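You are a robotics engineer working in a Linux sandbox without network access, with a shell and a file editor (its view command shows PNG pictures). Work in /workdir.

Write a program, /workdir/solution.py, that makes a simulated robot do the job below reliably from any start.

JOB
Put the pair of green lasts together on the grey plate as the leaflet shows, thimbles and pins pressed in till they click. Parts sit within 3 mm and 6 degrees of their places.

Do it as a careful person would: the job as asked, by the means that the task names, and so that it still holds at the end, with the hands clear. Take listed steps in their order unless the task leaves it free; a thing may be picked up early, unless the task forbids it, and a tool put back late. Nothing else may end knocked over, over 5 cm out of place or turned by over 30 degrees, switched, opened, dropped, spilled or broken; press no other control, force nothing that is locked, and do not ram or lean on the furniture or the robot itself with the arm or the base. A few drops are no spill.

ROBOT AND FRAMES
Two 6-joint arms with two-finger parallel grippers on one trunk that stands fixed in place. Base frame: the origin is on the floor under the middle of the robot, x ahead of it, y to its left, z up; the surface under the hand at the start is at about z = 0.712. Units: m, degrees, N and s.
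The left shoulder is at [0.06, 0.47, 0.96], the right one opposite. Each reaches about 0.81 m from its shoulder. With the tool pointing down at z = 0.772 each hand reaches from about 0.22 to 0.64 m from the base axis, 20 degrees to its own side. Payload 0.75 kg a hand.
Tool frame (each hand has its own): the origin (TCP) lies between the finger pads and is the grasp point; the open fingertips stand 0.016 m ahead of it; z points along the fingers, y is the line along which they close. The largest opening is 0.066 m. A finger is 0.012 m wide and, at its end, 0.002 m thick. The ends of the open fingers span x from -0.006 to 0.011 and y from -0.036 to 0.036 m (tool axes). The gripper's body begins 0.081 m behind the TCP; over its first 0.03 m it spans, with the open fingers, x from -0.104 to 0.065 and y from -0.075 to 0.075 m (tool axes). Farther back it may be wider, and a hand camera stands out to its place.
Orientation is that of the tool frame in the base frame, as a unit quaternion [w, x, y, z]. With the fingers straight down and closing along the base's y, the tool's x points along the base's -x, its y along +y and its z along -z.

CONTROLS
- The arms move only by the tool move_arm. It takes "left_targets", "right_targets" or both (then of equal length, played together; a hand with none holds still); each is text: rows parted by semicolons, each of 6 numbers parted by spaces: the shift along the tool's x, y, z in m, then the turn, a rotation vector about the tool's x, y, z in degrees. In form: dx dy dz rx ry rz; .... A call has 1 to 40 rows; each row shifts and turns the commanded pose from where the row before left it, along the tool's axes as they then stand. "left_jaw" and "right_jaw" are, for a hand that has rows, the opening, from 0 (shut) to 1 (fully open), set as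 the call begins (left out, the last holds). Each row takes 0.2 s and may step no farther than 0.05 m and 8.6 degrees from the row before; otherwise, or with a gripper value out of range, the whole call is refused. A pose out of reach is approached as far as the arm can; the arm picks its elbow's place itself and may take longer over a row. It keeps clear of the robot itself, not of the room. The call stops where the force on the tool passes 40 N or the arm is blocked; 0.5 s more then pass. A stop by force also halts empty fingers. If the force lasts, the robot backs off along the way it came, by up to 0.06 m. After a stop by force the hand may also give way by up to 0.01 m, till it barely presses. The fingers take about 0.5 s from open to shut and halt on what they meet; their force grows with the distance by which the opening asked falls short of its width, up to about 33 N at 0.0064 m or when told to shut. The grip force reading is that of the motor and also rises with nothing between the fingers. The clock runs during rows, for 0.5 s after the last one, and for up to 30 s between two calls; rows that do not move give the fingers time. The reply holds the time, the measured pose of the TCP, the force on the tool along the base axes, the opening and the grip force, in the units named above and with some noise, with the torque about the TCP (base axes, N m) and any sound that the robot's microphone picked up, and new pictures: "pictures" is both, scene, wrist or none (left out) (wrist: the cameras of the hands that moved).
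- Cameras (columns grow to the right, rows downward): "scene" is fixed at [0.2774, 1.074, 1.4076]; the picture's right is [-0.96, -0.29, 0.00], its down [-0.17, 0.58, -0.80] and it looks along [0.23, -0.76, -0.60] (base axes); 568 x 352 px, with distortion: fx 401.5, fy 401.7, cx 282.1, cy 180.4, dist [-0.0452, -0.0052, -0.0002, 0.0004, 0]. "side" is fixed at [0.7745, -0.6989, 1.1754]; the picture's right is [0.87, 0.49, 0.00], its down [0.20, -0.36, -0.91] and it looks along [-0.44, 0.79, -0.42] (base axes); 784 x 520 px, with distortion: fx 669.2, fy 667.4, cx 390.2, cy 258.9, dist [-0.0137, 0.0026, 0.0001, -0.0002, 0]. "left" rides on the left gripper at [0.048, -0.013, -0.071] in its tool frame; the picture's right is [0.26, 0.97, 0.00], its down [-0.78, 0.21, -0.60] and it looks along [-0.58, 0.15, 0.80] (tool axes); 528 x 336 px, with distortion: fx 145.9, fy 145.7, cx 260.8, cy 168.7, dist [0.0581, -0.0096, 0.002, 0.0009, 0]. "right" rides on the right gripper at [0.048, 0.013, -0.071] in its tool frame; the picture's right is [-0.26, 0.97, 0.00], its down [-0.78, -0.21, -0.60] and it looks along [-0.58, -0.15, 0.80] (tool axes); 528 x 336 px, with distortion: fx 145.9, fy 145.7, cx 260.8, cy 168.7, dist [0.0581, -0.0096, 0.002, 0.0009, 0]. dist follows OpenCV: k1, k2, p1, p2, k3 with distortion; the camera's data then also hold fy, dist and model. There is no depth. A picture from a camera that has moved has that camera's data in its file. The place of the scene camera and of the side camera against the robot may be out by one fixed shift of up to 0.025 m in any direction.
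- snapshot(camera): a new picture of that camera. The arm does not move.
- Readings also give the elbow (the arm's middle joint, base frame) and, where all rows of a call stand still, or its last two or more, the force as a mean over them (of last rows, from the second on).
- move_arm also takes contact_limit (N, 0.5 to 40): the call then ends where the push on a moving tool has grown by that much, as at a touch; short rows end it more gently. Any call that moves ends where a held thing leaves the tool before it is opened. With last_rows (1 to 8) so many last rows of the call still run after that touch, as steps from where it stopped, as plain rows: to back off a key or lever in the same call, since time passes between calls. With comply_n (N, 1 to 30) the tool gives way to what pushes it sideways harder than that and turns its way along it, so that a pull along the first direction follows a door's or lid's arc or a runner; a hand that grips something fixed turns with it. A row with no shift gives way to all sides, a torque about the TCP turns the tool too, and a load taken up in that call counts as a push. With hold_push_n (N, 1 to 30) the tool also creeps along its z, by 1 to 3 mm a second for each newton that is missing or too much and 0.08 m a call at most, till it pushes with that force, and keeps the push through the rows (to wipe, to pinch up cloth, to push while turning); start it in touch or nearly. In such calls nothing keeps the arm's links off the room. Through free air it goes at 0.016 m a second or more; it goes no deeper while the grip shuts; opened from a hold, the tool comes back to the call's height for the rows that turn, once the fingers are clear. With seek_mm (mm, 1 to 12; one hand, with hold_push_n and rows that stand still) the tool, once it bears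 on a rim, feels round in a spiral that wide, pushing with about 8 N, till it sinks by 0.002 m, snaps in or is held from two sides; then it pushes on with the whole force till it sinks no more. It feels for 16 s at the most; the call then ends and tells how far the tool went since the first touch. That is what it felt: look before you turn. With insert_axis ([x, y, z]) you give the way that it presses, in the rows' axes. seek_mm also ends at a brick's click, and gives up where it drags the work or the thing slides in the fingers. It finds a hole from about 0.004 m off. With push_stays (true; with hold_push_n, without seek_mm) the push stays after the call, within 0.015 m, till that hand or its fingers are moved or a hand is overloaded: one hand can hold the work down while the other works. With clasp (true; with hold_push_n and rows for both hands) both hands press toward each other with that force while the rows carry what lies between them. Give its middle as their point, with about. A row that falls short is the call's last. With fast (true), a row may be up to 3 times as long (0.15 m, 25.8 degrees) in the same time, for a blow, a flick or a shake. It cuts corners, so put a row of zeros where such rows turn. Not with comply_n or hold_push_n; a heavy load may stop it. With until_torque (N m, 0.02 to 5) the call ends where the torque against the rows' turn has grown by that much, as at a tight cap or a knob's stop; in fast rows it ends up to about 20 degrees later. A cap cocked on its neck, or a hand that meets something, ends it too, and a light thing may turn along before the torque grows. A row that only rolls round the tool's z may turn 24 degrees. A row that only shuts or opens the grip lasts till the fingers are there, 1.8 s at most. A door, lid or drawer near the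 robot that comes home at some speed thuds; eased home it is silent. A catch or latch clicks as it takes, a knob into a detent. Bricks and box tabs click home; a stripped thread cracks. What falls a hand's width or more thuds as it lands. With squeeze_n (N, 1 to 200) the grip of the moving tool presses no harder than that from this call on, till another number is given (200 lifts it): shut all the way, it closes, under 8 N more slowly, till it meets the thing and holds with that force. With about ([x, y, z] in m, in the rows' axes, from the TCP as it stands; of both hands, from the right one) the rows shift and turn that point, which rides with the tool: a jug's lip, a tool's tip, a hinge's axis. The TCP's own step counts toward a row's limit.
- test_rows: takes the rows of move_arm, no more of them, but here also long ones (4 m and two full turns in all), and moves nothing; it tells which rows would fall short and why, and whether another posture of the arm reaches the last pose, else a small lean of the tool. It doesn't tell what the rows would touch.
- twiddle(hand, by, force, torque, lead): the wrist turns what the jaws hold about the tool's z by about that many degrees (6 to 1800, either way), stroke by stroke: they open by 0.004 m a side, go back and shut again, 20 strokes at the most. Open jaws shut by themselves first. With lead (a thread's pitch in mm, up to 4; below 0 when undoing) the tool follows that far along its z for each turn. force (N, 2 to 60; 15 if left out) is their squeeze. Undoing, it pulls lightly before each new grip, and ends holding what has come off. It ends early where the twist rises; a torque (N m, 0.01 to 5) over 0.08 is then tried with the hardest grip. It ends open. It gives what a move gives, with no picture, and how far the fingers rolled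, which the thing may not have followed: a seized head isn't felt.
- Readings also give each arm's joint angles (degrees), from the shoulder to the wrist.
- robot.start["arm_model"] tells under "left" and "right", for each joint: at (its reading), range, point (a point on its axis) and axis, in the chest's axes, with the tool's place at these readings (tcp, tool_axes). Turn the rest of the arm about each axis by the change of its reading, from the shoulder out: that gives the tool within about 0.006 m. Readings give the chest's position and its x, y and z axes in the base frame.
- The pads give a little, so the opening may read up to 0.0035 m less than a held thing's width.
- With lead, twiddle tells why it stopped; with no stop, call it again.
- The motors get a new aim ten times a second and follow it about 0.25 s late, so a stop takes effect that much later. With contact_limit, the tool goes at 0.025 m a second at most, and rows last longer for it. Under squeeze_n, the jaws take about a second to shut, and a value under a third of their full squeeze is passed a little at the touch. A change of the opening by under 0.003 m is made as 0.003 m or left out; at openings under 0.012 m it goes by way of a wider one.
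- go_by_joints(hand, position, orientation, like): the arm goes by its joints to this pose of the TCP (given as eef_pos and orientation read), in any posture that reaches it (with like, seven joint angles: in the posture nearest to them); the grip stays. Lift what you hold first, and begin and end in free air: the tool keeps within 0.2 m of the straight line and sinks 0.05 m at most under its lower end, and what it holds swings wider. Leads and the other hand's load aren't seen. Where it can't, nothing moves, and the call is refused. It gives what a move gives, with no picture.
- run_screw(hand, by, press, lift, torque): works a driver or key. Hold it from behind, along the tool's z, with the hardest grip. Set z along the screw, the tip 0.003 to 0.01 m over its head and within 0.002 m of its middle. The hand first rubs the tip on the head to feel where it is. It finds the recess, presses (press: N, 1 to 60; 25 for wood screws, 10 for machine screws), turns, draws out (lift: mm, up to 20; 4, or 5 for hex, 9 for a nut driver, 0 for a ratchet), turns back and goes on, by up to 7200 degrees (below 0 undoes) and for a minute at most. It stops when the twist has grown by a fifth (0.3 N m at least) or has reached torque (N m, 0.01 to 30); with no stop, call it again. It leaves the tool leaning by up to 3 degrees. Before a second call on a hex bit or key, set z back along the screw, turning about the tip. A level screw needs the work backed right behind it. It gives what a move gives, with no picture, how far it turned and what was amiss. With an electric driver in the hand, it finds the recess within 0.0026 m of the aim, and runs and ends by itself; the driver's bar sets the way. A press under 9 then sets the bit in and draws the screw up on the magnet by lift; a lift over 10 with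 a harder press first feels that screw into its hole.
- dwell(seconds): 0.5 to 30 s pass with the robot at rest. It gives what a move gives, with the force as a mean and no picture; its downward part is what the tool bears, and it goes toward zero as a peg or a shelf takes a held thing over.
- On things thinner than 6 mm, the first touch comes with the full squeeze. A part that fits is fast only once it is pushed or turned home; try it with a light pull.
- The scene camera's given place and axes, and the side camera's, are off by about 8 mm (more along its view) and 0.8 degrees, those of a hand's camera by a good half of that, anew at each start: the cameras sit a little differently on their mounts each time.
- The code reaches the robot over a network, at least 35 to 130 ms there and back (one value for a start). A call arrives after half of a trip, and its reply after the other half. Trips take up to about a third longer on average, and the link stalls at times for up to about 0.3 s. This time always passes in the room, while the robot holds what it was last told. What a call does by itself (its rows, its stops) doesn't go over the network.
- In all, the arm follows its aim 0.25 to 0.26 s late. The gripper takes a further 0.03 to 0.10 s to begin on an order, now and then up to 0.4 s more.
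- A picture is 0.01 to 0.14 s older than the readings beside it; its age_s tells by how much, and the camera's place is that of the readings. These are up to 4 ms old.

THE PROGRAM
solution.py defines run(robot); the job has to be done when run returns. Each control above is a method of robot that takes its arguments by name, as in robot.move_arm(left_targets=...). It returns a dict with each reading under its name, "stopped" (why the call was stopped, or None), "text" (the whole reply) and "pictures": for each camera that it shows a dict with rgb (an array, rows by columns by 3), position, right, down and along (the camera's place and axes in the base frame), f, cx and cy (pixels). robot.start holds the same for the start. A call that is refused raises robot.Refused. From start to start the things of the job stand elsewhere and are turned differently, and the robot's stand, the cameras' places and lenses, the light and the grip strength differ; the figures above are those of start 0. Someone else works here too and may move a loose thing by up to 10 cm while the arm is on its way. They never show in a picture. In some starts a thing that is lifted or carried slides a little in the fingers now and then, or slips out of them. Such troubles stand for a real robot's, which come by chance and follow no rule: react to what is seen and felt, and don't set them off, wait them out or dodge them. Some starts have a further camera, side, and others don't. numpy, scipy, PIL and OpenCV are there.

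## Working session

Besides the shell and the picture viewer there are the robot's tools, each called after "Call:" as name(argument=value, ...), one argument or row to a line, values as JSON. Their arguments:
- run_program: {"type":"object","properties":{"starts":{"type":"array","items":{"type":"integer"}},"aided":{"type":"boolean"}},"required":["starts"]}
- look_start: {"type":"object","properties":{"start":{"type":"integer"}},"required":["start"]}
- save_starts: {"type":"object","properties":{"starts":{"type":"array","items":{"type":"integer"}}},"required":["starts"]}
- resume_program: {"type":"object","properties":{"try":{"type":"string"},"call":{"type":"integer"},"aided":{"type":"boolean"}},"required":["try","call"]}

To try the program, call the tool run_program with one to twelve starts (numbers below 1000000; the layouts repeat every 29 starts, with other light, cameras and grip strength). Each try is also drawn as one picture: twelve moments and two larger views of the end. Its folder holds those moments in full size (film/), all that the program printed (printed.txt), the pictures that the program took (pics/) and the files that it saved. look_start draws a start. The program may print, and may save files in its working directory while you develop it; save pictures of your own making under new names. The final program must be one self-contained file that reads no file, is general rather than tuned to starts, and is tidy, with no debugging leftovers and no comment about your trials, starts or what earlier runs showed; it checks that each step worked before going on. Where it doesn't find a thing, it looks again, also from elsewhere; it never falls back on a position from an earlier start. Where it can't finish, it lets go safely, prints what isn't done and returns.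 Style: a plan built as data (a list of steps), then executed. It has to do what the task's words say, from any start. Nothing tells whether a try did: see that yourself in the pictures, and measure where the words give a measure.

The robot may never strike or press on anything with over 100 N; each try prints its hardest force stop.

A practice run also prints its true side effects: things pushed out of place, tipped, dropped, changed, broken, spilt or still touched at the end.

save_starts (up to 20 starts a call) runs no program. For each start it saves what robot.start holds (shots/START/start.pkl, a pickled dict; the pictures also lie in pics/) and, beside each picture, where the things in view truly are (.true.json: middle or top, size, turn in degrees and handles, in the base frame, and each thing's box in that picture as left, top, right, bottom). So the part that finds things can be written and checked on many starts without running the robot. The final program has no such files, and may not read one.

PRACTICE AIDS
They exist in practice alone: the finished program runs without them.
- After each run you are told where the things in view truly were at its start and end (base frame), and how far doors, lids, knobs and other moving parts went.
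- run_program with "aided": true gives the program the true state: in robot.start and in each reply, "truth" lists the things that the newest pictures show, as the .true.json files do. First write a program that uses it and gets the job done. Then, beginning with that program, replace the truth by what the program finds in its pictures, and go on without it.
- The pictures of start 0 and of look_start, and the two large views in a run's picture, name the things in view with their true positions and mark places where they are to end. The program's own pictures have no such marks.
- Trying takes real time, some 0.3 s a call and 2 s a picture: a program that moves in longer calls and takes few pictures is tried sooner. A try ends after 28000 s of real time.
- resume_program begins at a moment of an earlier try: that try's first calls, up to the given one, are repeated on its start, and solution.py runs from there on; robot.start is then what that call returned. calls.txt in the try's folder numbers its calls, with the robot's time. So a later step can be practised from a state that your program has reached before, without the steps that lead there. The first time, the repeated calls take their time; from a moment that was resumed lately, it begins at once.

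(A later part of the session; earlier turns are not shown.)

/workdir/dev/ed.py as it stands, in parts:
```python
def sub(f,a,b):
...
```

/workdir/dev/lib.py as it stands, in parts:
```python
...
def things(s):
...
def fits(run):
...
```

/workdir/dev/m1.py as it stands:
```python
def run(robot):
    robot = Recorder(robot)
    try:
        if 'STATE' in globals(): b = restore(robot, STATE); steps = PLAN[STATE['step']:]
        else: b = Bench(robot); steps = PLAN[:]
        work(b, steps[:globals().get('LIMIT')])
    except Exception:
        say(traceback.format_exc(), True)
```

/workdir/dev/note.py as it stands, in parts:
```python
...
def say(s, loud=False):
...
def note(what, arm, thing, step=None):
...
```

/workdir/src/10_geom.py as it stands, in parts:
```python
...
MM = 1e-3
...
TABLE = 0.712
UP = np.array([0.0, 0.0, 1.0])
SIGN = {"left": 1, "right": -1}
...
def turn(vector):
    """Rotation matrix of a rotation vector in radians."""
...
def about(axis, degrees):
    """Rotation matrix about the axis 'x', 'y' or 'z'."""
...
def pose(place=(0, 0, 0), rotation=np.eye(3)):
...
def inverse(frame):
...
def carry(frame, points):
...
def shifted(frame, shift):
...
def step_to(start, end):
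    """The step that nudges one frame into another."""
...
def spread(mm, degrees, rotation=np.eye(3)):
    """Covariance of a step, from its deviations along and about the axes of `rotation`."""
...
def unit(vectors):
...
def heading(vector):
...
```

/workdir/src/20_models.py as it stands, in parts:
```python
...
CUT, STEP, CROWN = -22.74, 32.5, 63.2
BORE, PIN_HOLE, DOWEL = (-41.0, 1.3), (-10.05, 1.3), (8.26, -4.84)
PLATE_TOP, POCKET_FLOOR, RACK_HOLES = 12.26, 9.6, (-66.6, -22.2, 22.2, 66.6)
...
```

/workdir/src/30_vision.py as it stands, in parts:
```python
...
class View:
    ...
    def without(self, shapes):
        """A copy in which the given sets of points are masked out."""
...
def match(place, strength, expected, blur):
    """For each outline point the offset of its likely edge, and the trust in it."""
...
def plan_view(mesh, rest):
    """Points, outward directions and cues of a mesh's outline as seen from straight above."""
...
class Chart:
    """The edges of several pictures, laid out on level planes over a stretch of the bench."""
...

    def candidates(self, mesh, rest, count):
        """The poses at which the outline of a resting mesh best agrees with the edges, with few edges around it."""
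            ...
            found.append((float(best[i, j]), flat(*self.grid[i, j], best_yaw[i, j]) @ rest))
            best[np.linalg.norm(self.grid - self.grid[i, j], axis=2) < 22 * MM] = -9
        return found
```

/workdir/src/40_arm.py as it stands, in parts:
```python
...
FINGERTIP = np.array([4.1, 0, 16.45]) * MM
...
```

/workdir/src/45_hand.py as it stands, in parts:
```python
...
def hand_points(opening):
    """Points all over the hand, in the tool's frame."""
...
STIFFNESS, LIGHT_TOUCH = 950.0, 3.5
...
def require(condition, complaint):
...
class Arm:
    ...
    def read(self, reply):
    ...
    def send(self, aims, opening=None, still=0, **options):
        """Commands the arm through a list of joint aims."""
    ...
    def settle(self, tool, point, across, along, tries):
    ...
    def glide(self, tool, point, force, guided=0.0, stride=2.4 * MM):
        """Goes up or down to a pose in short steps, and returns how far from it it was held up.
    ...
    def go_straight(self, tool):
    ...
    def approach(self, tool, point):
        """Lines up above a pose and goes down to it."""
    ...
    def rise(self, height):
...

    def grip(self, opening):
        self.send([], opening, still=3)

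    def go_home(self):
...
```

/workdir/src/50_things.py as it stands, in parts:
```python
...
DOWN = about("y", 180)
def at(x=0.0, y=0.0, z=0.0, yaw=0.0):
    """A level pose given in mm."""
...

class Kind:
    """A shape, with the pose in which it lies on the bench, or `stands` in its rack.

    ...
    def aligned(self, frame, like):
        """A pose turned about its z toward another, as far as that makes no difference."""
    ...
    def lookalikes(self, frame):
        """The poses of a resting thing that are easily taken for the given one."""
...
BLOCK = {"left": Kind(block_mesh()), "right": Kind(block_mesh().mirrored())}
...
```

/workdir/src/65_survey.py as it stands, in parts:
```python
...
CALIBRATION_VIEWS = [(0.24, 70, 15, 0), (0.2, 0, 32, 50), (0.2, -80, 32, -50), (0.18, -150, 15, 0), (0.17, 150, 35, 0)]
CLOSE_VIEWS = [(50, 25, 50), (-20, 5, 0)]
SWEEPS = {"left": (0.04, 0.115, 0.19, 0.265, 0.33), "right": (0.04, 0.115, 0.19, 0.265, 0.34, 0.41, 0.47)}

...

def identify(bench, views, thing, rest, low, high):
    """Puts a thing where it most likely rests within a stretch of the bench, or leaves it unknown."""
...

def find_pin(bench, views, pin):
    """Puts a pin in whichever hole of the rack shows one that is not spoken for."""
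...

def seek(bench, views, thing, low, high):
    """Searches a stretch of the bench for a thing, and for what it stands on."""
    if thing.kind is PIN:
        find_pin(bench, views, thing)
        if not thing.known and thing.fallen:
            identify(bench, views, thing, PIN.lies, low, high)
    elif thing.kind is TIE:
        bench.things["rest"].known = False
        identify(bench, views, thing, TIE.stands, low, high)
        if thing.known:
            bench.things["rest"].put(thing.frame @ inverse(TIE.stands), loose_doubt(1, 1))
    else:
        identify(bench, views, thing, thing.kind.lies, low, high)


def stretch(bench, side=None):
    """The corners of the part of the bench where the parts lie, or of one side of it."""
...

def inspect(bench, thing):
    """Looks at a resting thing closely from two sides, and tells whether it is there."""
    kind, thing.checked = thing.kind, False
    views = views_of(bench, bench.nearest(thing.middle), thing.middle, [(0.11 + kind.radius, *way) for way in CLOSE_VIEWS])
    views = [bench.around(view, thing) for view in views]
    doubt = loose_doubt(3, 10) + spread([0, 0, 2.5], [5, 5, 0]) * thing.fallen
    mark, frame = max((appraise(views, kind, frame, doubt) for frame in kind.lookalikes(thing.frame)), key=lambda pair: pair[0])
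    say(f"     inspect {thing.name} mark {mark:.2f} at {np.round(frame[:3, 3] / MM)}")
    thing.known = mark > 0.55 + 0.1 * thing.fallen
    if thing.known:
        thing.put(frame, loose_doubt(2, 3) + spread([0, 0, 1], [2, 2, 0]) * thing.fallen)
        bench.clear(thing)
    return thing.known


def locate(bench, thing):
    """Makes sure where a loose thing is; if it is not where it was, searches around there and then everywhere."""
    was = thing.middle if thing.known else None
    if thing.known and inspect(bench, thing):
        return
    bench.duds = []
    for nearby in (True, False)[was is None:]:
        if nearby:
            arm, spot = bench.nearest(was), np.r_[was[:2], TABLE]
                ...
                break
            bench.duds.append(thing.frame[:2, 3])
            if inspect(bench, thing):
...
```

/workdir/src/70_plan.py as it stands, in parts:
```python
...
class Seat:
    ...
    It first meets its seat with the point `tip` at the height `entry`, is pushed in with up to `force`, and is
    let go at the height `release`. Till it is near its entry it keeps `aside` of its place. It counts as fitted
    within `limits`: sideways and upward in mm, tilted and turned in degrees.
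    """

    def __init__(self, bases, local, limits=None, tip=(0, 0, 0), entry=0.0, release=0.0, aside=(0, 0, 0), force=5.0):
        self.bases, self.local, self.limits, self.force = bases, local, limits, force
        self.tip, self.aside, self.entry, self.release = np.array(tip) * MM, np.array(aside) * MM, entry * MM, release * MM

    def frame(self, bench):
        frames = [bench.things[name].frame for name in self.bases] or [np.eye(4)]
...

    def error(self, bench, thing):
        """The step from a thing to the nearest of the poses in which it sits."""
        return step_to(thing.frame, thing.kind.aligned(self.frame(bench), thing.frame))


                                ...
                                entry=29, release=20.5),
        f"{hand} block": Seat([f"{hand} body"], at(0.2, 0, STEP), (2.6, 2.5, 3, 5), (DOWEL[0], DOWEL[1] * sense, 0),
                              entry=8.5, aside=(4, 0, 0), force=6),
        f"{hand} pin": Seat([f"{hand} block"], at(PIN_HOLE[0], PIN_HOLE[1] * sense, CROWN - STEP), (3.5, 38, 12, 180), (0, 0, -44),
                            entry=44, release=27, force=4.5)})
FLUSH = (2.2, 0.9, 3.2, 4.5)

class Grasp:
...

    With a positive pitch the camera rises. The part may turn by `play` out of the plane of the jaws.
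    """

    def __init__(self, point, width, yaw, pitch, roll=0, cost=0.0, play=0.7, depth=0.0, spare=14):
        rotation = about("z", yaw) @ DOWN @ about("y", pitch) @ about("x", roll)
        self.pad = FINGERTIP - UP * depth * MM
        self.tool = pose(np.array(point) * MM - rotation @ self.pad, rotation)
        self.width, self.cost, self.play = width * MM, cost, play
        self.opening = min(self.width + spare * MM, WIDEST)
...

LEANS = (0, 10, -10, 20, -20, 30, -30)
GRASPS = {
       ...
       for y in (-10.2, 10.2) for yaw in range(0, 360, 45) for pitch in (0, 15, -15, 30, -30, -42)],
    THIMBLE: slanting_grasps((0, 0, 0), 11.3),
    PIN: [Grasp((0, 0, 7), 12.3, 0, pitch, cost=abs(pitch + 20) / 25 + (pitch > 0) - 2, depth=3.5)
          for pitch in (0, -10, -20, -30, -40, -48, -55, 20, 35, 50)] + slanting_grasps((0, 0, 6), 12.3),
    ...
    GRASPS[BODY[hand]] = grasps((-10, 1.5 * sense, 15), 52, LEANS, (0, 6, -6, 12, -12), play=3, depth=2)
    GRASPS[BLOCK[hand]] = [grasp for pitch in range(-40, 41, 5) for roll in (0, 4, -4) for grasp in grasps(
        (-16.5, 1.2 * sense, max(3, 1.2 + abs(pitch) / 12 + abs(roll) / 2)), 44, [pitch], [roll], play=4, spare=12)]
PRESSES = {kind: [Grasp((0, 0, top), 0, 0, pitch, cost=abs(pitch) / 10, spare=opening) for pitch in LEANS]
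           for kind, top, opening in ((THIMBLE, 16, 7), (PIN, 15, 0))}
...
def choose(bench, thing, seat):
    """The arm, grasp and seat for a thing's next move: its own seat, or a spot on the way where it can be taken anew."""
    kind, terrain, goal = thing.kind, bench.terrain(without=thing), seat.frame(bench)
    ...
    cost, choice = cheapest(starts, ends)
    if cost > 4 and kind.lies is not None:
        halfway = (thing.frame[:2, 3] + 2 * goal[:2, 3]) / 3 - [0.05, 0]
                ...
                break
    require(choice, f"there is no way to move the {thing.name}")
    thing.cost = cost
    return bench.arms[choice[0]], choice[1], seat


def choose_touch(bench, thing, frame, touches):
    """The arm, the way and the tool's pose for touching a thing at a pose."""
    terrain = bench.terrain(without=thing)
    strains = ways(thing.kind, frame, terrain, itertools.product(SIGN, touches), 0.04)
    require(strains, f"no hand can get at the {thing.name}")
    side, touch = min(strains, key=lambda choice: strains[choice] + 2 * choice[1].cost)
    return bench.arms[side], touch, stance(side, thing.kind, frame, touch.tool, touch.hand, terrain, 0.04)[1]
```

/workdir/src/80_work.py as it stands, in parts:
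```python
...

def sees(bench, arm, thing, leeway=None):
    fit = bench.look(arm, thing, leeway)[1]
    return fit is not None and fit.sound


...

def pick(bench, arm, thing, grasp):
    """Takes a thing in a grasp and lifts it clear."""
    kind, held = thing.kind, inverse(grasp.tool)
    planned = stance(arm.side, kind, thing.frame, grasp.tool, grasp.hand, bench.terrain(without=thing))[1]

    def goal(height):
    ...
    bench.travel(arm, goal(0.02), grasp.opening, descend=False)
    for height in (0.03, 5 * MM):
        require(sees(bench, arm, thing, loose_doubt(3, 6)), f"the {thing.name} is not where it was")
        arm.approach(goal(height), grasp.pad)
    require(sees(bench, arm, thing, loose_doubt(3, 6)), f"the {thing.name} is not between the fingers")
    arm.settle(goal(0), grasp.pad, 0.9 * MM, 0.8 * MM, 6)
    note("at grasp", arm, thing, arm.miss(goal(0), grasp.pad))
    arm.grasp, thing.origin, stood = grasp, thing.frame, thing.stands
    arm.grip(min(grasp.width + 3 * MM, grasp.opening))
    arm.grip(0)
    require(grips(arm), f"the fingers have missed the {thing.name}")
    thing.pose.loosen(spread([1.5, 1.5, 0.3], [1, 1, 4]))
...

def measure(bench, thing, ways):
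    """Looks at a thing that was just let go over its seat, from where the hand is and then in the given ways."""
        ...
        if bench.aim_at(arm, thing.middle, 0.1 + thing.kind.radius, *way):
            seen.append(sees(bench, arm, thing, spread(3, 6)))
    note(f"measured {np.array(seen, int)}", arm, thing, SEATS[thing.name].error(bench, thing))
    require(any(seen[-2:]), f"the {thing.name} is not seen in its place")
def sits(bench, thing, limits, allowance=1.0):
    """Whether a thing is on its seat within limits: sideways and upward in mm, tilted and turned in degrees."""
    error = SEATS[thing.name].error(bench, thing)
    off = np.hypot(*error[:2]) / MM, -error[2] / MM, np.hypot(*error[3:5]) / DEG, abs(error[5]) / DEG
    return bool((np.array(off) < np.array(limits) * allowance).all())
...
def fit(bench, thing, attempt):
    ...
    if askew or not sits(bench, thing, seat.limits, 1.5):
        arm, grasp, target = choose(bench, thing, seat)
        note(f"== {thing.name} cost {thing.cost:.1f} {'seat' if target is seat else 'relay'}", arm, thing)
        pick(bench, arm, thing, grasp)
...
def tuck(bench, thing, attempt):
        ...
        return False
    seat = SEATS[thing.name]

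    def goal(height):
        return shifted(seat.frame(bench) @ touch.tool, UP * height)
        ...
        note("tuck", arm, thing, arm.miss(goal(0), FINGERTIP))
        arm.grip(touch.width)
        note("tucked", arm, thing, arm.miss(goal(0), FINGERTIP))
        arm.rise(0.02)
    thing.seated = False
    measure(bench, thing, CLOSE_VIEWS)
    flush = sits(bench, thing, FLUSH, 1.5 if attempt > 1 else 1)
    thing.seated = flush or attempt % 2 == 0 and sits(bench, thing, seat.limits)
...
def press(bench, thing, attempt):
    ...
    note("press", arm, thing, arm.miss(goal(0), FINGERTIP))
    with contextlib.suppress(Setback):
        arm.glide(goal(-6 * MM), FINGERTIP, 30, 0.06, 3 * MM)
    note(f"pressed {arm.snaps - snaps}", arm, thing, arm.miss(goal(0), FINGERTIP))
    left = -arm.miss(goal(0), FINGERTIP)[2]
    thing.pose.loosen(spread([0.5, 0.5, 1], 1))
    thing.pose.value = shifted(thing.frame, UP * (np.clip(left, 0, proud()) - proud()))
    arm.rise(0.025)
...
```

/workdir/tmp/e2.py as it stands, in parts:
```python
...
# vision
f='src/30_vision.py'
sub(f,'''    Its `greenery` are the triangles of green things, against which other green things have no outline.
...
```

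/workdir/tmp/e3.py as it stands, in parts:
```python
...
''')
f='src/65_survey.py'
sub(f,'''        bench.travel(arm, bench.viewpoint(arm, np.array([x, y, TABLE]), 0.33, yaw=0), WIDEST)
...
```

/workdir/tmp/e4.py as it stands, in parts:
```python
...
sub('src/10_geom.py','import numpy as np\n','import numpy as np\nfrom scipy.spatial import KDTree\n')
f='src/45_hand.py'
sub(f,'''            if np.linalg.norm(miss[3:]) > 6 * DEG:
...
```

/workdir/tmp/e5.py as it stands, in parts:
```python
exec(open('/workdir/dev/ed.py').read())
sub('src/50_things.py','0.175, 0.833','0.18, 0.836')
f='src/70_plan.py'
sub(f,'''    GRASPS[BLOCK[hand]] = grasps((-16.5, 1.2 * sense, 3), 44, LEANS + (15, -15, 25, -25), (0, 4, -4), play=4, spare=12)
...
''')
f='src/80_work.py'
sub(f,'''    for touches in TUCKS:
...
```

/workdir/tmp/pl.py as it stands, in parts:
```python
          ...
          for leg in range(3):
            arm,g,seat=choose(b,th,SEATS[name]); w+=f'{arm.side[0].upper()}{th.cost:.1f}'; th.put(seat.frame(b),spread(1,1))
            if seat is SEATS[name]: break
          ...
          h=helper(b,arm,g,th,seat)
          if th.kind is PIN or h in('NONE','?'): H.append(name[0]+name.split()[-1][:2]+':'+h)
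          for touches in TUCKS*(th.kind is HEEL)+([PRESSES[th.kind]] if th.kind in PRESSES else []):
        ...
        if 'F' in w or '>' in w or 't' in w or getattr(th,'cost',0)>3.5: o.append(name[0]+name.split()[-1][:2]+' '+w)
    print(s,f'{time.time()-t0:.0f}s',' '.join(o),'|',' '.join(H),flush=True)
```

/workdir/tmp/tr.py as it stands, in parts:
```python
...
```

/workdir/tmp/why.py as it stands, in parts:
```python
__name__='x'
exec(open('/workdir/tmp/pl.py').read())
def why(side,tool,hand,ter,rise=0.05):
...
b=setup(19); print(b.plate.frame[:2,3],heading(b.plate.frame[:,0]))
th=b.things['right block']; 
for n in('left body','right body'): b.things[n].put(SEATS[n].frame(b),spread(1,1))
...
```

View /workdir/tmp/g.png

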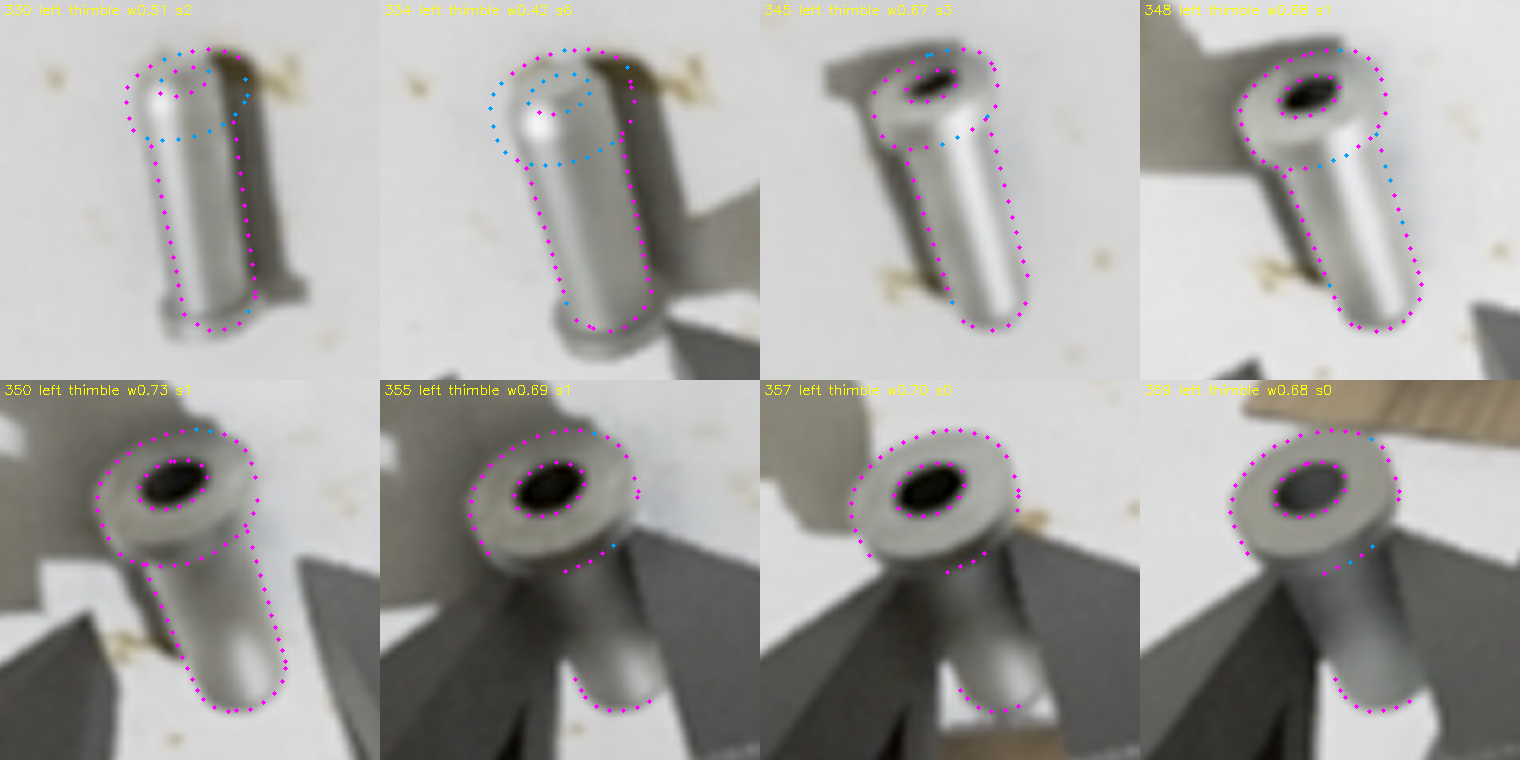

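```bash
cd /workdir && cat > tmp/pw.py <<'E'
exec(open('/workdir/dev/lib.py').read())
import re,collections
out=collections.defaultdict(list)
for run in sorted(sum((glob.glob(f'/workdir/runs/{p}*/log.pkl') for p in sys.argv[1:]),[])):
    run=run.split('/')[-2]; txt=open(f'/workdir/runs/{run}/notes.txt').read(); F=fits(run)
    for a,name,b in re.findall(r'(\d+) == ([a-z ]+?) cost[^\n]*\n *(\d+) at grasp',txt):
        w={}
        for f in F:
            if f['name']==name and int(a)<f['n']<=int(b): w[f['n']]=max(w.get(f['n'],0),f['worth'])
        out[name.split()[-1]].append((round(np.mean(list(w.values())),2),run[-2:]))
for k,v in out.items(): print(k,len(v),' '.join(f'{a}({b})' for a,b in sorted(v)[:7]),'med',np.median([a for a,_ in v]))
E
OMP_NUM_THREADS=1 python3 tmp/pw.py 020; for r in runs/017* runs/020*; do awk -v r=$r '/== /{what=$3" "$4} /!!!!.*(left the|stuck|missed)/ && what !~ /block/ {print substr(r,6), what, substr($0,1,90); f=1; next} f&&/ T /{match($0,/T \[.*est/); print "      then", $2,$3,$4, substr($0,RSTART,RLENGTH); f=0}' $r/notes.txt; done
```

```text
plate 27 0.57(84) 0.6(77) 0.61(78) 0.62(77) 0.62(86) 0.63(78) 0.64(75) med 0.68
body 23 0.64(84) 0.64(86) 0.67(86) 0.68(83) 0.69(77) 0.69(79) 0.69(81) med 0.71
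thimble 26 0.5(76) 0.63(84) 0.64(77) 0.64(83) 0.65(79) 0.67(77) 0.68(77) med 0.7
block 21 0.58(77) 0.64(76) 0.67(76) 0.67(84) 0.71(79) 0.71(86) 0.74(75) med 0.74
pin 12 0.58(74) 0.61(80) 0.63(80) 0.65(74) 0.65(79) 0.67(75) 0.67(81) med 0.67
tie 6 0.79(74) 0.79(80) 0.79(81) 0.8(75) 0.8(79) 0.8(82) med 0.795
017_start58 left body !!!! the left arm was stopped: stopped in row 5 (left hand): the held thing left the tool;
017_start63 left heel !!!! the fingers have missed the left heel plate
      then == left heel T [354 -38 729] y5 t4 est
017_start69 left body !!!! the left arm was stopped: stopped in row 4 (left hand): the held thing left the tool;
      then == left body T [364 175 744] y-2 t0 est
020_start75 left heel !!!! the left arm was stopped: stopped in row 4 (left hand): the held thing left the tool;
      then tuck l op T [404 113 728] y-1 t0 est
020_start78 left heel !!!! the left arm was stopped: stopped in row 3 (left hand): the held thing left the tool;
      then tuck l op T [403  64 728] y-2 t0 est
```

```bash
cd /workdir && cat > tmp/mw.py <<'E'
exec(open('/workdir/dev/lib.py').read())
import re,collections
out=collections.defaultdict(list)
for run in sorted(sum((glob.glob(f'/workdir/runs/{p}*/log.pkl') for p in sys.argv[1:]),[])):
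    run=run.split('/')[-2]; txt=open(f'/workdir/runs/{run}/notes.txt').read(); F=fits(run); name=None
    for l in txt.split('\n'):
        m=re.match(r' *\d+ == ([a-z ]+?) cost',l)
        if m: name=m[1]
        m=re.match(r' *(\d+) measured \[\d \d \d',l)
        if m:
            w={}
            for f in F:
                if f['name']==name and int(m[1])-8<f['n']<=int(m[1]): w[f['n']]=max(w.get(f['n'],0),f['worth'])
            out[name.split()[-1]].append((round(np.mean([w[k] for k in sorted(w)[-2:]]),2),run[-2:]))
for k,v in out.items(): print(k,len(v),' '.join(f'{a}({b})' for a,b in sorted(v)[:9]),'med',np.median([a for a,_ in v]))
E
OMP_NUM_THREADS=1 python3 tmp/mw.py 020; grep -A6 "!!!!" runs/017_start58/notes.txt | head -12 | cut -c1-160; python3 tmp/tr.py 017_start58 "left last body" 150 400 | awk '{print $NF, $(NF-1), $(NF-2),$(NF-3),$(NF-4)}' | uniq | tail -4
```

```text
plate 28 0.46(78) 0.48(78) 0.73(83) 0.74(81) 0.74(81) 0.74(86) 0.75(77) 0.75(79) 0.75(82) med 0.76
body 23 0.73(81) 0.74(82) 0.75(75) 0.75(81) 0.75(84) 0.75(86) 0.76(75) 0.76(76) 0.76(77) med 0.76
block 15 0.69(79) 0.69(82) 0.69(86) 0.7(74) 0.7(74) 0.7(76) 0.7(81) 0.71(75) 0.71(75) med 0.71
tie 6 0.8(79) 0.8(81) 0.81(74) 0.81(75) 0.81(80) 0.81(82) med 0.81
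!!!! the left arm was stopped: stopped in row 5 (left hand): the held thing left the tool; the commanded pose is now the measured one
!!!! the left body is not in sight
!!!! the left body is not in sight
!!!! the left body is not in sight
!!!! the left body is not in sight
!!!! the left body is not in sight
!!!! the left body is not in sight
!!!! the left body is not in sight
1)] 0.0, 756], 61, [([455,
1)] 0.0, 756], 62, [([455,
1)] 0.0, 774], 62, [([455,
1)] 1.0, 757], 63, [([452,
```

```bash
cd /workdir && cp -r src tmp/src_020 && cat > tmp/edit1.py <<'E'
exec(open('/workdir/dev/ed.py').read())
# grip force
sub('src/45_hand.py','''    def grip(self, opening):
        self.send([], opening, still=3)
''','''    def grip(self, opening, squeeze=200):
        self.send([], opening, still=3, squeeze_n=squeeze)
''')
# chart spacing
sub('src/30_vision.py','def candidates(self, mesh, rest, count):','def candidates(self, mesh, rest, count, apart=22 * MM):')
sub('src/30_vision.py','axis=2) < 22 * MM] = -9','axis=2) < apart] = -9')
# survey
s=open('src/65_survey.py').read()
a=s.index('def identify('); b=s.index('def find_pin(')
s=s[:a]+'''def likeliest(views, kind, guesses, doubt=loose_doubt(3, 10)):
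    """The best mark and pose of a thing near any of some scored guesses, whichever way round."""
    found = [(mark + 0.7 * score, frame) for score, guess in guesses
             for mark, frame in (appraise(views, kind, lookalike, doubt) for lookalike in kind.lookalikes(guess))]
    return max(found + [(0, None)], key=lambda pair: pair[0])


def scan(bench, views, thing, rest, low, high, apart=22 * MM):
    """Scored guesses at where a thing rests within a stretch of the bench, and the views without its neighbours."""
    kind, small = thing.kind, thing.kind.radius < 0.035
    foot, terrain = TABLE + carry(rest, kind.mesh.points)[:, 2].min(), bench.terrain(without=thing)
    neighbours = [other.points for other in bench.standing() if other is not thing and other.points[:, 2].min() > foot - 8 * MM]
    views = [view.without(neighbours) for view in views]
    guesses = [(score, guess) for score, guess in Chart(views, low, high, 1.5 * MM if small else 3 * MM).candidates(kind.mesh, rest, 30, apart)
               if abs(terrain.height(carry(guess, kind.middle)) - foot) < 5 * MM]
    return views, guesses[:14 if small else 3]


def identify(bench, views, thing, rests, low, high):
    """Puts a thing where it most likely rests within a stretch of the bench, or leaves it unknown."""
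    thing.known, thing.checked, found = False, False, []
    for rest in rests:
        masked, guesses = scan(bench, views, thing, rest, low, high)
        fresh = [pair for pair in guesses if all(np.linalg.norm(pair[1][:3, 3] - dud) > 0.015 for dud in bench.duds)]
        found.append(likeliest(masked, thing.kind, fresh))
    mark, frame = max(found, key=lambda pair: pair[0])
    if mark > 0.55:
        thing.put(frame, loose_doubt(2, 4))


'''+s[b:]
a=s.index('def seek('); b=s.index('def stretch(')
s=s[:a]+'''def seek(bench, views, thing, low, high):
    """Searches a stretch of the bench for a thing, and for what it stands on. What has fallen may lie on the plate."""
    if thing.kind is PIN:
        find_pin(bench, views, thing)
        if thing.known or not thing.fallen:
            return
    if thing.kind is TIE:
        bench.things["rest"].known = False
        identify(bench, views, thing, [TIE.stands], low, high)
        if thing.known:
            bench.things["rest"].put(thing.frame @ inverse(TIE.stands), loose_doubt(1, 1))
    else:
        identify(bench, views, thing, [thing.kind.lies] + [at(z=PLATE_TOP) @ thing.kind.lies] * thing.fallen, low, high)


'''+s[b:]
a=s.index('def inspect('); b=s.index('def locate(')
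s=s[:a]+'''def inspect(bench, thing):
    """Looks at a resting thing closely from two sides, or four if in doubt, and tells whether it is there."""
    kind, middle, thing.checked, views = thing.kind, thing.middle, False, []
    doubt = loose_doubt(3, 10) + spread([5, 5, 2.5], [5, 5, 5]) * thing.fallen
    for ways in (CLOSE_VIEWS, FURTHER_VIEWS):
        views += views_of(bench, bench.nearest(middle), middle, [(0.11 + kind.radius, *way) for way in ways])
        screened, guesses = [bench.around(view, thing) for view in views], [thing.frame]
        mark, frame = likeliest(screened, kind, [(0, thing.frame)], doubt)
        if mark < SURE:
            rest, reach = shifted(thing.frame, -np.r_[thing.frame[:2, 3], TABLE]), 0.03 + kind.radius
            guesses += [guess for _, guess in scan(bench, views, thing, rest, middle[:2] - reach, middle[:2] + reach, 7 * MM)[1][:6]]
            mark, frame = likeliest(screened, kind, [(0, guess) for guess in guesses], doubt)
        say(f"     inspect {thing.name} mark {mark:.2f} at {np.round(frame[:3, 3] / MM) if mark else ''}")
        if not 0.48 < mark < SURE:
            break
    thing.known = mark > 0.55 + 0.08 * thing.fallen
    if thing.known:
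        thing.put(frame, loose_doubt(2, 3) + spread([0, 0, 1], [2, 2, 0]) * thing.fallen)
        bench.clear(thing)
    return thing.known


'''+s[b:]
s=s.replace('''CLOSE_VIEWS = [(50, 25, 50), (-20, 5, 0)]
''','''CLOSE_VIEWS, FURTHER_VIEWS = [(50, 25, 50), (-20, 5, 0)], [(-70, 35, -60), (140, 20, 0)]
SURE = 0.66
''').replace('bench.duds.append(thing.frame[:2, 3])','bench.duds.append(thing.frame[:3, 3])')
open('src/65_survey.py','w').write(s)
E
python3 tmp/edit1.py && cat dev/ed.py dev/lint.py | head -40
```

```text
def sub(f,a,b):
    f='/workdir/'+f; s=open(f).read(); assert s.count(a)==1,(f,s.count(a),a); open(f,'w').write(s.replace(a,b))
import ast,builtins,symtable,sys,re
src=open('/workdir/solution.py').read(); top=symtable.symtable(src,'s','exec')
defined={s.get_name() for s in top.get_symbols() if s.is_assigned() or s.is_imported() or s.is_namespace()}|set(dir(builtins)); used=set()
def walk(t):
    for s in t.get_symbols():
        if s.is_referenced() and (s.is_global() or t is top):
            used.add(s.get_name())
            if s.get_name() not in defined: print('undefined',s.get_name(),'in',t.get_name())
    for c in t.get_children(): walk(c)
walk(top)
print('unused',sorted(defined-used-set(dir(builtins))))
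attrs={n.attr for n in ast.walk(ast.parse(src)) if isinstance(n,ast.Attribute) and isinstance(n.ctx,ast.Load)}
for n in ast.walk(ast.parse(src)):
    if isinstance(n,ast.ClassDef):
        for m in n.body:
            if isinstance(m,ast.FunctionDef) and not m.name.startswith('__') and m.name not in attrs: print('unused method',n.name,m.name)
    if isinstance(n,ast.Attribute) and isinstance(n.ctx,ast.Store) and n.attr not in attrs: print('unread attribute',n.attr)
print('longest line',max(map(len,src.splitlines())))
```

```bash
cd /workdir && cat > tmp/edit2.py <<'E'
exec(open('/workdir/dev/ed.py').read())
f='src/70_plan.py'
sub(f,'''    let go at the height `release`. Till it is near its entry it keeps `aside` of its place. It counts as fitted
    within `limits`: sideways and upward in mm, tilted and turned in degrees.
    """

    def __init__(self, bases, local, limits=None, tip=(0, 0, 0), entry=0.0, release=0.0, aside=(0, 0, 0), force=5.0):
        self.bases, self.local, self.limits, self.force = bases, local, limits, force
        self.tip, self.aside, self.entry, self.release = np.array(tip) * MM, np.array(aside) * MM, entry * MM, release * MM
''','''    let go at the height `release`. Till it is near its entry it keeps `aside` of its place. It counts as fitted
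    within `limits` at its point `datum`: sideways and upward in mm, tilted and turned in degrees.
    """

    def __init__(self, bases, local, limits=None, tip=(0, 0, 0), entry=0.0, release=0.0, force=5.0, aside=(0, 0, 0), datum=(0, 0, 0)):
        self.bases, self.local, self.limits, self.force = bases, local, limits, force
        self.entry, self.release = entry * MM, release * MM
        self.tip, self.aside, self.datum = np.array([tip, aside, datum]) * MM
''')
sub(f,'''    def error(self, bench, thing):
        """The step from a thing to the nearest of the poses in which it sits."""
        return step_to(thing.frame, thing.kind.aligned(self.frame(bench), thing.frame))
''','''    def error(self, bench, thing, point=np.zeros(3)):
        """The step from a point of a thing to the nearest of the poses in which it sits."""
        return step_to(thing.frame @ pose(point), thing.kind.aligned(self.frame(bench), thing.frame) @ pose(point))
''')
sub(f,'''at(0.2, 0, STEP), (2.6, 2.5, 3, 5), (DOWEL[0], DOWEL[1] * sense, 0),
                              entry=8.5, aside=(4, 0, 0), force=6),''','''at(0.2, 0, STEP), (2.4, 2.5, 8, 7), (DOWEL[0], DOWEL[1] * sense, 0),
                              entry=8.5, force=6, aside=(4, 0, 0), datum=(PIN_HOLE[0], PIN_HOLE[1] * sense, CROWN - STEP)),''')
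sub(f,'FLUSH = (2.2, 0.9, 3.2, 4.5)','FLUSH = (2.2, 0.45, 3.6, 4.5)')
sub(f,'''    With a positive pitch the camera rises. The part may turn by `play` out of the plane of the jaws.
    """

    def __init__(self, point, width, yaw, pitch, roll=0, cost=0.0, play=0.7, depth=0.0, spare=14):''','''    With a positive pitch the camera rises. The part may turn by `play` out of the plane of the jaws.
    For a `low` grasp the fingertips go down till they touch what the part stands on.
    """

    def __init__(self, point, width, yaw, pitch, roll=0, cost=0.0, play=0.7, depth=0.0, spare=14, low=False):''')
sub(f,'self.width, self.cost, self.play = width * MM, cost, play','self.width, self.cost, self.play, self.low = width * MM, cost, play, low')
sub(f,'''LEANS = (0,''','''def block_grasp(sense, yaw, pitch, roll):
    """A block is slippery and narrows upward, so the lower corners of the fingertips take it at its very foot."""
    edge = (about("z", yaw) @ DOWN @ about("y", pitch))[:, 0]
    corner = -4.85 * np.sign(edge[2]) * edge * [min(abs(pitch) / 25, 1), 0, 1]
    return Grasp(np.r_[-16, 1.2 * sense, 0.8 + abs(roll) / 2] - corner, 45, yaw, pitch, roll, abs(pitch) / 20 + abs(roll) / 2,
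                 play=4, spare=12, low=True)


LEANS = (0,''')
sub(f,'''    THIMBLE: slanting_grasps((0, 0, 0), 11.3),''','''    THIMBLE: slanting_grasps((0, 0, 0), 11.3)
    + [Grasp((0, 0, 0), 32, 0, 0, roll, cost=2, play=4, depth=2.5, spare=12) for roll in (94.7, -94.7, 85.3, -85.3)],''')
sub(f,'''    GRASPS[BLOCK[hand]] = [grasp for pitch in range(-40, 41, 5) for roll in (0, 4, -4) for grasp in grasps(
        (-16.5, 1.2 * sense, max(3, 1.2 + abs(pitch) / 12 + abs(roll) / 2)), 44, [pitch], [roll], play=4, spare=12)]
''','''    GRASPS[BLOCK[hand]] = [block_grasp(sense, *way) for way in itertools.product((0, 180), range(-40, 41, 5), (0, 3, -3))]
''')
sub(f,'''    """The arm, grasp and seat for a thing's next move: its own seat, or a spot on the way where it can be taken anew."""''',
'''    """The arm, grasp and seat for a thing's next move, if it has one: its own seat, or a spot where it can be taken anew."""''')
sub(f,'''    if cost > 4 and kind.lies is not None:''','''    if cost > 4 and starts and kind.lies is not None:''')
sub(f,'''    require(choice, f"there is no way to move the {thing.name}")
    thing.cost = cost
    return bench.arms[choice[0]], choice[1], seat
''','''    thing.cost = cost
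    return choice and (bench.arms[choice[0]], choice[1], seat)


def pushed(thing, outline, path):
    """The pose in which a thing ends when a fingertip follows a path against its outline."""
    move, gyration = np.eye(4), thing.kind.radius / 2
    for tip in path:
        rays, middle = (carry(move, outline) - tip) * [1, 1, 0], carry(move, thing.middle)
        ray = rays[np.linalg.norm(rays, axis=1).argmin()]
        spin = UP * np.cross(tip - middle, unit(ray))[2] / gyration ** 2
        depth = max(4 * MM - np.linalg.norm(ray), 0) / (1 + spin @ spin * gyration ** 2)
        move = pose(middle + unit(ray) * depth, turn(spin * depth)) @ pose(-middle) @ move
    return move @ thing.frame


def choose_shove(bench, thing):
    """The arm, and the first and last pose of shut fingers, that push a thing to where it can be taken; and that place."""
    kind, terrain, others, hand = thing.kind, bench.terrain(), bench.terrain(without=thing), hand_points(0)
    outline, outward, cues = plan_view(kind.mesh, centred(thing.frame))
    outline = np.c_[outline[:, :2] + thing.frame[:2, 3], np.full(len(outline), thing.points[:, 2].min() + 4 * MM)]
    rotations = [attitude(toward, lean, yaw) for lean in (0, 15, 30) for toward in range(0, 360 if lean else 1, 45) for yaw in (0, 90, 180, 270)]
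    options = []
    for k in range(0, len(outline), 4):
        out = np.array([outward[k].real, outward[k].imag, 0])
        start = outline[k] + 10 * MM * out
        tools = [pose(start - rotation @ FINGERTIP, rotation) for rotation in rotations]
        first = sorted(((strain(side, tool, hand, terrain, 0.05), side, tool) for side in SIGN for tool in tools), key=lambda way: way[0])
        for swerve, length in itertools.product((0, 30, -30), (0.035, 0.06)) if first[0][0] < np.inf else ():
            path = np.linspace(start, start - about("z", swerve) @ out * length, 30)
            end = pushed(thing, outline, path)
            if others.gaps(carry(end, kind.mesh.points), others.close).min() > -MM:
                onward = sorted(ways(kind, end, others, itertools.product(SIGN, GRASPS[kind][::3])).values()) + [12] * 3
                options += [(value + strain(side, shifted(tool, path[-1] - start), hand, others, 0.05) + np.mean(onward[:3]),
                             side, tool, shifted(tool, path[-1] - start), end) for value, side, tool in first[:4]]
    value, side, *poses = min(options + [(np.inf, None)], key=lambda option: option[0])
    require(value < np.inf, f"there is no way to move the {thing.name}")
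    return bench.arms[side], *poses
''')
sub('src/65_survey.py','rest, reach = shifted(thing.frame, -np.r_[thing.frame[:2, 3], TABLE]), 0.03 + kind.radius','rest, reach = centred(thing.frame), 0.03 + kind.radius')
sub('src/50_things.py','''class Kind:''','''def centred(frame):
    """A pose as it stands over the bench, brought to the origin."""
    return shifted(frame, -np.r_[frame[:2, 3], TABLE])


class Kind:''')
f='src/80_work.py'
sub(f,'''def sees(bench, arm, thing, leeway=None):
    fit = bench.look(arm, thing, leeway)[1]
    return fit is not None and fit.sound
''','''def sees(bench, arm, thing, leeway=None, worth=0.0):
    fit = bench.look(arm, thing, leeway)[1]
    return fit is not None and fit.sound and fit.worth > worth
''')
sub(f,'''    kind, held = thing.kind, inverse(grasp.tool)
    planned = stance(arm.side, kind, thing.frame, grasp.tool, grasp.hand, bench.terrain(without=thing))[1]
''','''    kind, held, terrain = thing.kind, inverse(grasp.tool), bench.terrain(without=thing)
    planned = stance(arm.side, kind, thing.frame, grasp.tool, grasp.hand, terrain)[1]
''')
sub(f,'''    for height in (0.03, 5 * MM):
        require(sees(bench, arm, thing, loose_doubt(3, 6)), f"the {thing.name} is not where it was")
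        arm.approach(goal(height), grasp.pad)
    require(sees(bench, arm, thing, loose_doubt(3, 6)), f"the {thing.name} is not between the fingers")
    arm.settle(goal(0), grasp.pad, 0.9 * MM, 0.8 * MM, 6)
''','''    for height in (0.03, 5 * MM):
        require(sees(bench, arm, thing, loose_doubt(3, 6)), f"the {thing.name} is not where it was")
        arm.approach(goal(height), grasp.pad)
    confirm(bench, arm, thing)
    if grasp.low and terrain.gaps(carry(goal(0), grasp.hand), terrain.near).min() < 5 * MM:
        arm.settle(goal(3.5 * MM), grasp.pad, 0.9 * MM, 1.5 * MM, 4)
        arm.glide(goal(-4 * MM), grasp.pad, LIGHT_TOUCH)
    else:
        arm.settle(goal(0), grasp.pad, 0.9 * MM, 0.8 * MM, 6)
''')
sub(f,'''def pick(bench''','''def confirm(bench, arm, thing):
    """Makes sure that a thing lies under the fingers, and the way round it was thought to."""
    view, fit = bench.look(arm, thing, loose_doubt(3, 6))
    if fit is None or fit.worth < 0.6:
        mark, frame = likeliest([bench.around(view, thing)], thing.kind, [(0, thing.frame)])
        if mark > 0.58 and np.linalg.norm(step_to(thing.frame, frame)[3:]) > 1:
            thing.put(frame, loose_doubt(2, 3))
            thing.measured, fit = True, None
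    require(fit is not None and fit.sound, f"the {thing.name} does not lie as it seemed to")


def pick(bench''')
sub(f,'''            seen.append(sees(bench, arm, thing, spread(3, 6)))
''','''            seen.append(sees(bench, arm, thing, spread(3, 6), 0.56))
''')
sub(f,'''    error = SEATS[thing.name].error(bench, thing)
    off =''','''    seat = SEATS[thing.name]
    error = seat.error(bench, thing, seat.datum)
    off =''')
sub(f,'''def measure(bench''','''def shove(bench, thing):
    """Pushes a thing that no hand can take to where one can."""
    arm, first, last, end = choose_shove(bench, thing)
    note("== shove " + thing.name, arm, thing, step_to(thing.frame, end))
    bench.travel(arm, shifted(first, UP * 0.02), 0)
    was = thing.frame
    require(sees(bench, arm, thing, loose_doubt(3, 6)) or thing.checked, f"the {thing.name} is not where it was")
    first, last = (thing.frame @ inverse(was) @ tool for tool in (first, last))
    arm.approach(first, FINGERTIP)
    arm.settle(first, FINGERTIP, 2 * MM, MM, 3)
    thing.put(end, loose_doubt(10, 20))
    thing.checked = False
    arm.go_straight(last)
    arm.go_straight(shifted(last, 6 * MM * unit((first - last)[:3, 3])))
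    arm.rise(0.04)


def measure(bench''')
sub(f,'''        arm, grasp, target = choose(bench, thing, seat)
''','''        move = choose(bench, thing, seat)
        if not move:
            require(not thing.stands, f"no hand can get at the {thing.name}")
            shove(bench, thing)
            return False
        arm, grasp, target = move
''')
sub(f,'''        arm.grip(touch.width)
        note("tucked", arm, thing, arm.miss(goal(0), FINGERTIP))
''','''        with contextlib.suppress(Setback):
            arm.grip(touch.width, squeeze=8)
        note("tucked", arm, thing, arm.miss(goal(0), FINGERTIP))
        if arm.opening > touch.width + 2.5 * MM:
            arm.grip(arm.opening + 4 * MM)
''')
sub(f,'flush = sits(bench, thing, FLUSH, 1.5 if attempt > 1 else 1)','flush = sits(bench, thing, FLUSH, 1 + attempt // 2 * 0.7)')
E
python3 tmp/edit2.py && python3 dev/build.py dev/rec.py dev/note.py dev/m1.py && python3 dev/lint.py
cat > tmp/mc.py <<'E'
# mc.py KIND N SEED : random displacement of a loose part; how can it be moved
import sys; ARGS=sys.argv[1:]; __name__='x'
exec(open('/workdir/tmp/pl.py').read())
rng=np.random.default_rng(int(ARGS[2])); order=[f'{h} {n}' for n in('heel plate','body','thimble','block','pin') for h in SIGN]+['tie']; res=[]
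for it in range(int(ARGS[1])):
    s=int(rng.integers(29)); name=rng.choice(list(SIGN))+' '+ARGS[0].replace('_',' ')
    try: b=setup(s)
    except Exception: continue
    for n in order[:order.index(name)]: b.things[n].put(SEATS[n].frame(b),spread(1,1))
    th=b.things[name]; ter=b.terrain(without=th)
    while True:
        a=rng.uniform(0,360); f=shifted(pose(th.middle)@at(yaw=rng.uniform(-40,40))@pose(-th.middle)@th.frame,about('z',a)[:,0]*rng.uniform(0.03,0.1))
        if ter.gaps(carry(f,th.kind.mesh.points),ter.close).min()>-MM: break
    th.put(f,spread(1,1)); b.clear(th); w=''; t0=time.time()
    for leg in range(4):
        m=choose(b,th,SEATS[name])
        if not m:
            try: arm,p,q,end=choose_shove(b,th); w+='S'; th.put(end,spread(1,1)); continue
            except Setback: w+='F'; break
        w+='d' if m[2] is SEATS[name] else 'r'; th.put(m[2].frame(b),spread(1,1))
        if m[2] is SEATS[name]: break
    res.append(w)
    if w not in('d','rd'): print(s,name,f[:2,3],round(heading(f[:,2 if th.kind is THIMBLE else 0])),w,f'{time.time()-t0:.0f}s',flush=True)
print(ARGS[0],{w:res.count(w) for w in set(res)})
E
python3 - <<'E'
s=open('/workdir/tmp/pl.py').read()
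s=s.replace("arm,g,seat=choose(b,th,SEATS[name]); w+=","m=choose(b,th,SEATS[name])\n            if not m: th.put(choose_shove(b,th)[3],spread(1,1)); w+='SHOVE>'; continue\n            arm,g,seat=m; w+=").replace("if th.kind is PIN or h in('NONE','?')","if th.kind is PIN and h in('NONE','?')")
open('/workdir/tmp/pl.py','w').write(s)
E
export OMP_NUM_THREADS=1; seq 0 28 | timeout 560 xargs -P2 -n1 python3 tmp/pl.py | sort -n
```

```text
2118 lines
undefined STATE in run
unused ['block_grasp', 'opening', 'os', 'run', 'sys', 'time', 'top']
unread attribute trust
unread attribute share
unread attribute line
longest line 296
0 10s lth R3.7>L0.5 | 
1 no data list index out of range
2 9s rpl R4.0 rbo R4.4 rbl R3.5>L1.3 | 
3 9s lth R3.6 | 
4 12s lth R4.5>R0.7 | 
5 12s rth R4.0>R0.5 | 
6 8s  | 
7 8s  | 
8 9s  | 
9 8s rth R3.6>R0.4 | 
10 12s rth R3.8>R0.6 | 
11 13s rth R5.1>R0.6 | 
12 10s rbl R3.9>L0.9 | 
13 9s  | 
14 16s rth R5.4>R0.4 | 
15 10s rth R3.7>R0.6 rbl R3.4>L0.8 | 
16 8s  | 
17 no data list index out of range
18 8s  | 
19 11s lpl L0.7 FAILtouch rpl R4.4>R0.7 FAILtouch lth R4.0>R0.6 rbl FAIL(at [ 0.21 -0.16] yaw 17 starts 0 ends 130) | 
20 9s lth R3.7>L0.5 | 
21 11s rth R3.9 | 
22 13s lth R4.1>R0.5 rbl R5.1>R0.4 | 
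23 9s  | 
24 9s  | 
25 10s rbl R3.6 | 
26 10s lpl L5.1 lbo L4.6 lbl L5.1 tti L4.2 | 
27 9s  | 
28 9s  | 
```

```bash
cd /workdir && cat > tmp/t.py <<'E'
__name__='x'
exec(open('/workdir/tmp/pl.py').read())
b=setup(19); order=[f'{h} {n}' for n in('heel plate','body','thimble','block','pin') for h in SIGN]
for n in order[:7]: b.things[n].put(SEATS[n].frame(b),spread(1,1))
th=b.things['right block']; ter=b.terrain(); oth=b.terrain(without=th)
im=np.clip((ter.near-TABLE)/0.07*255,0,255).astype(np.uint8)[50:260,250:560]; cv2.imwrite('/workdir/tmp/g.png',cv2.resize(im[::-1,::-1],None,fx=3,fy=3,interpolation=0))
for dx,dy,dyaw in [(0,0,0),(.005,0,0),(.01,0,0),(.02,0,0),(.03,0,0),(0,-.03,0),(0,-.03,-30),(0,0.03,30),(0.01,0,-45),(0.03,0,90),(0.05,0,90)]:
    f=shifted(pose(th.middle)@at(yaw=dyaw)@pose(-th.middle)@th.frame,[dx,dy,0]); w=ways(th.kind,f,oth,itertools.product(SIGN,GRASPS[th.kind]))
    print(dx,dy,dyaw,len(w),min(w.values(),default=0),oth.gaps(carry(f,th.kind.mesh.points),oth.close).min())
E
python3 tmp/t.py
```

```text
0 0 0 0 0 -0.12400002527236942
0.005 0 0 0 0 -0.12400002527236942
0.01 0 0 0 0 -1.239776614703203e-08
0.02 0 0 1 2.602844516761936 -1.239776614703203e-08
0.03 0 0 5 1.1222946054728389 -1.239776614703203e-08
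0 -0.03 0 0 0 -0.12400002527236942
0 -0.03 -30 0 0 -0.12400002527236942
0 0.03 30 0 0 -0.12400002527236942
0.01 0 -45 0 0 -0.12400002527236942
0.03 0 90 0 0 -1.239776614703203e-08
0.05 0 90 10 2.213206816135021 -1.239776614703203e-08
```

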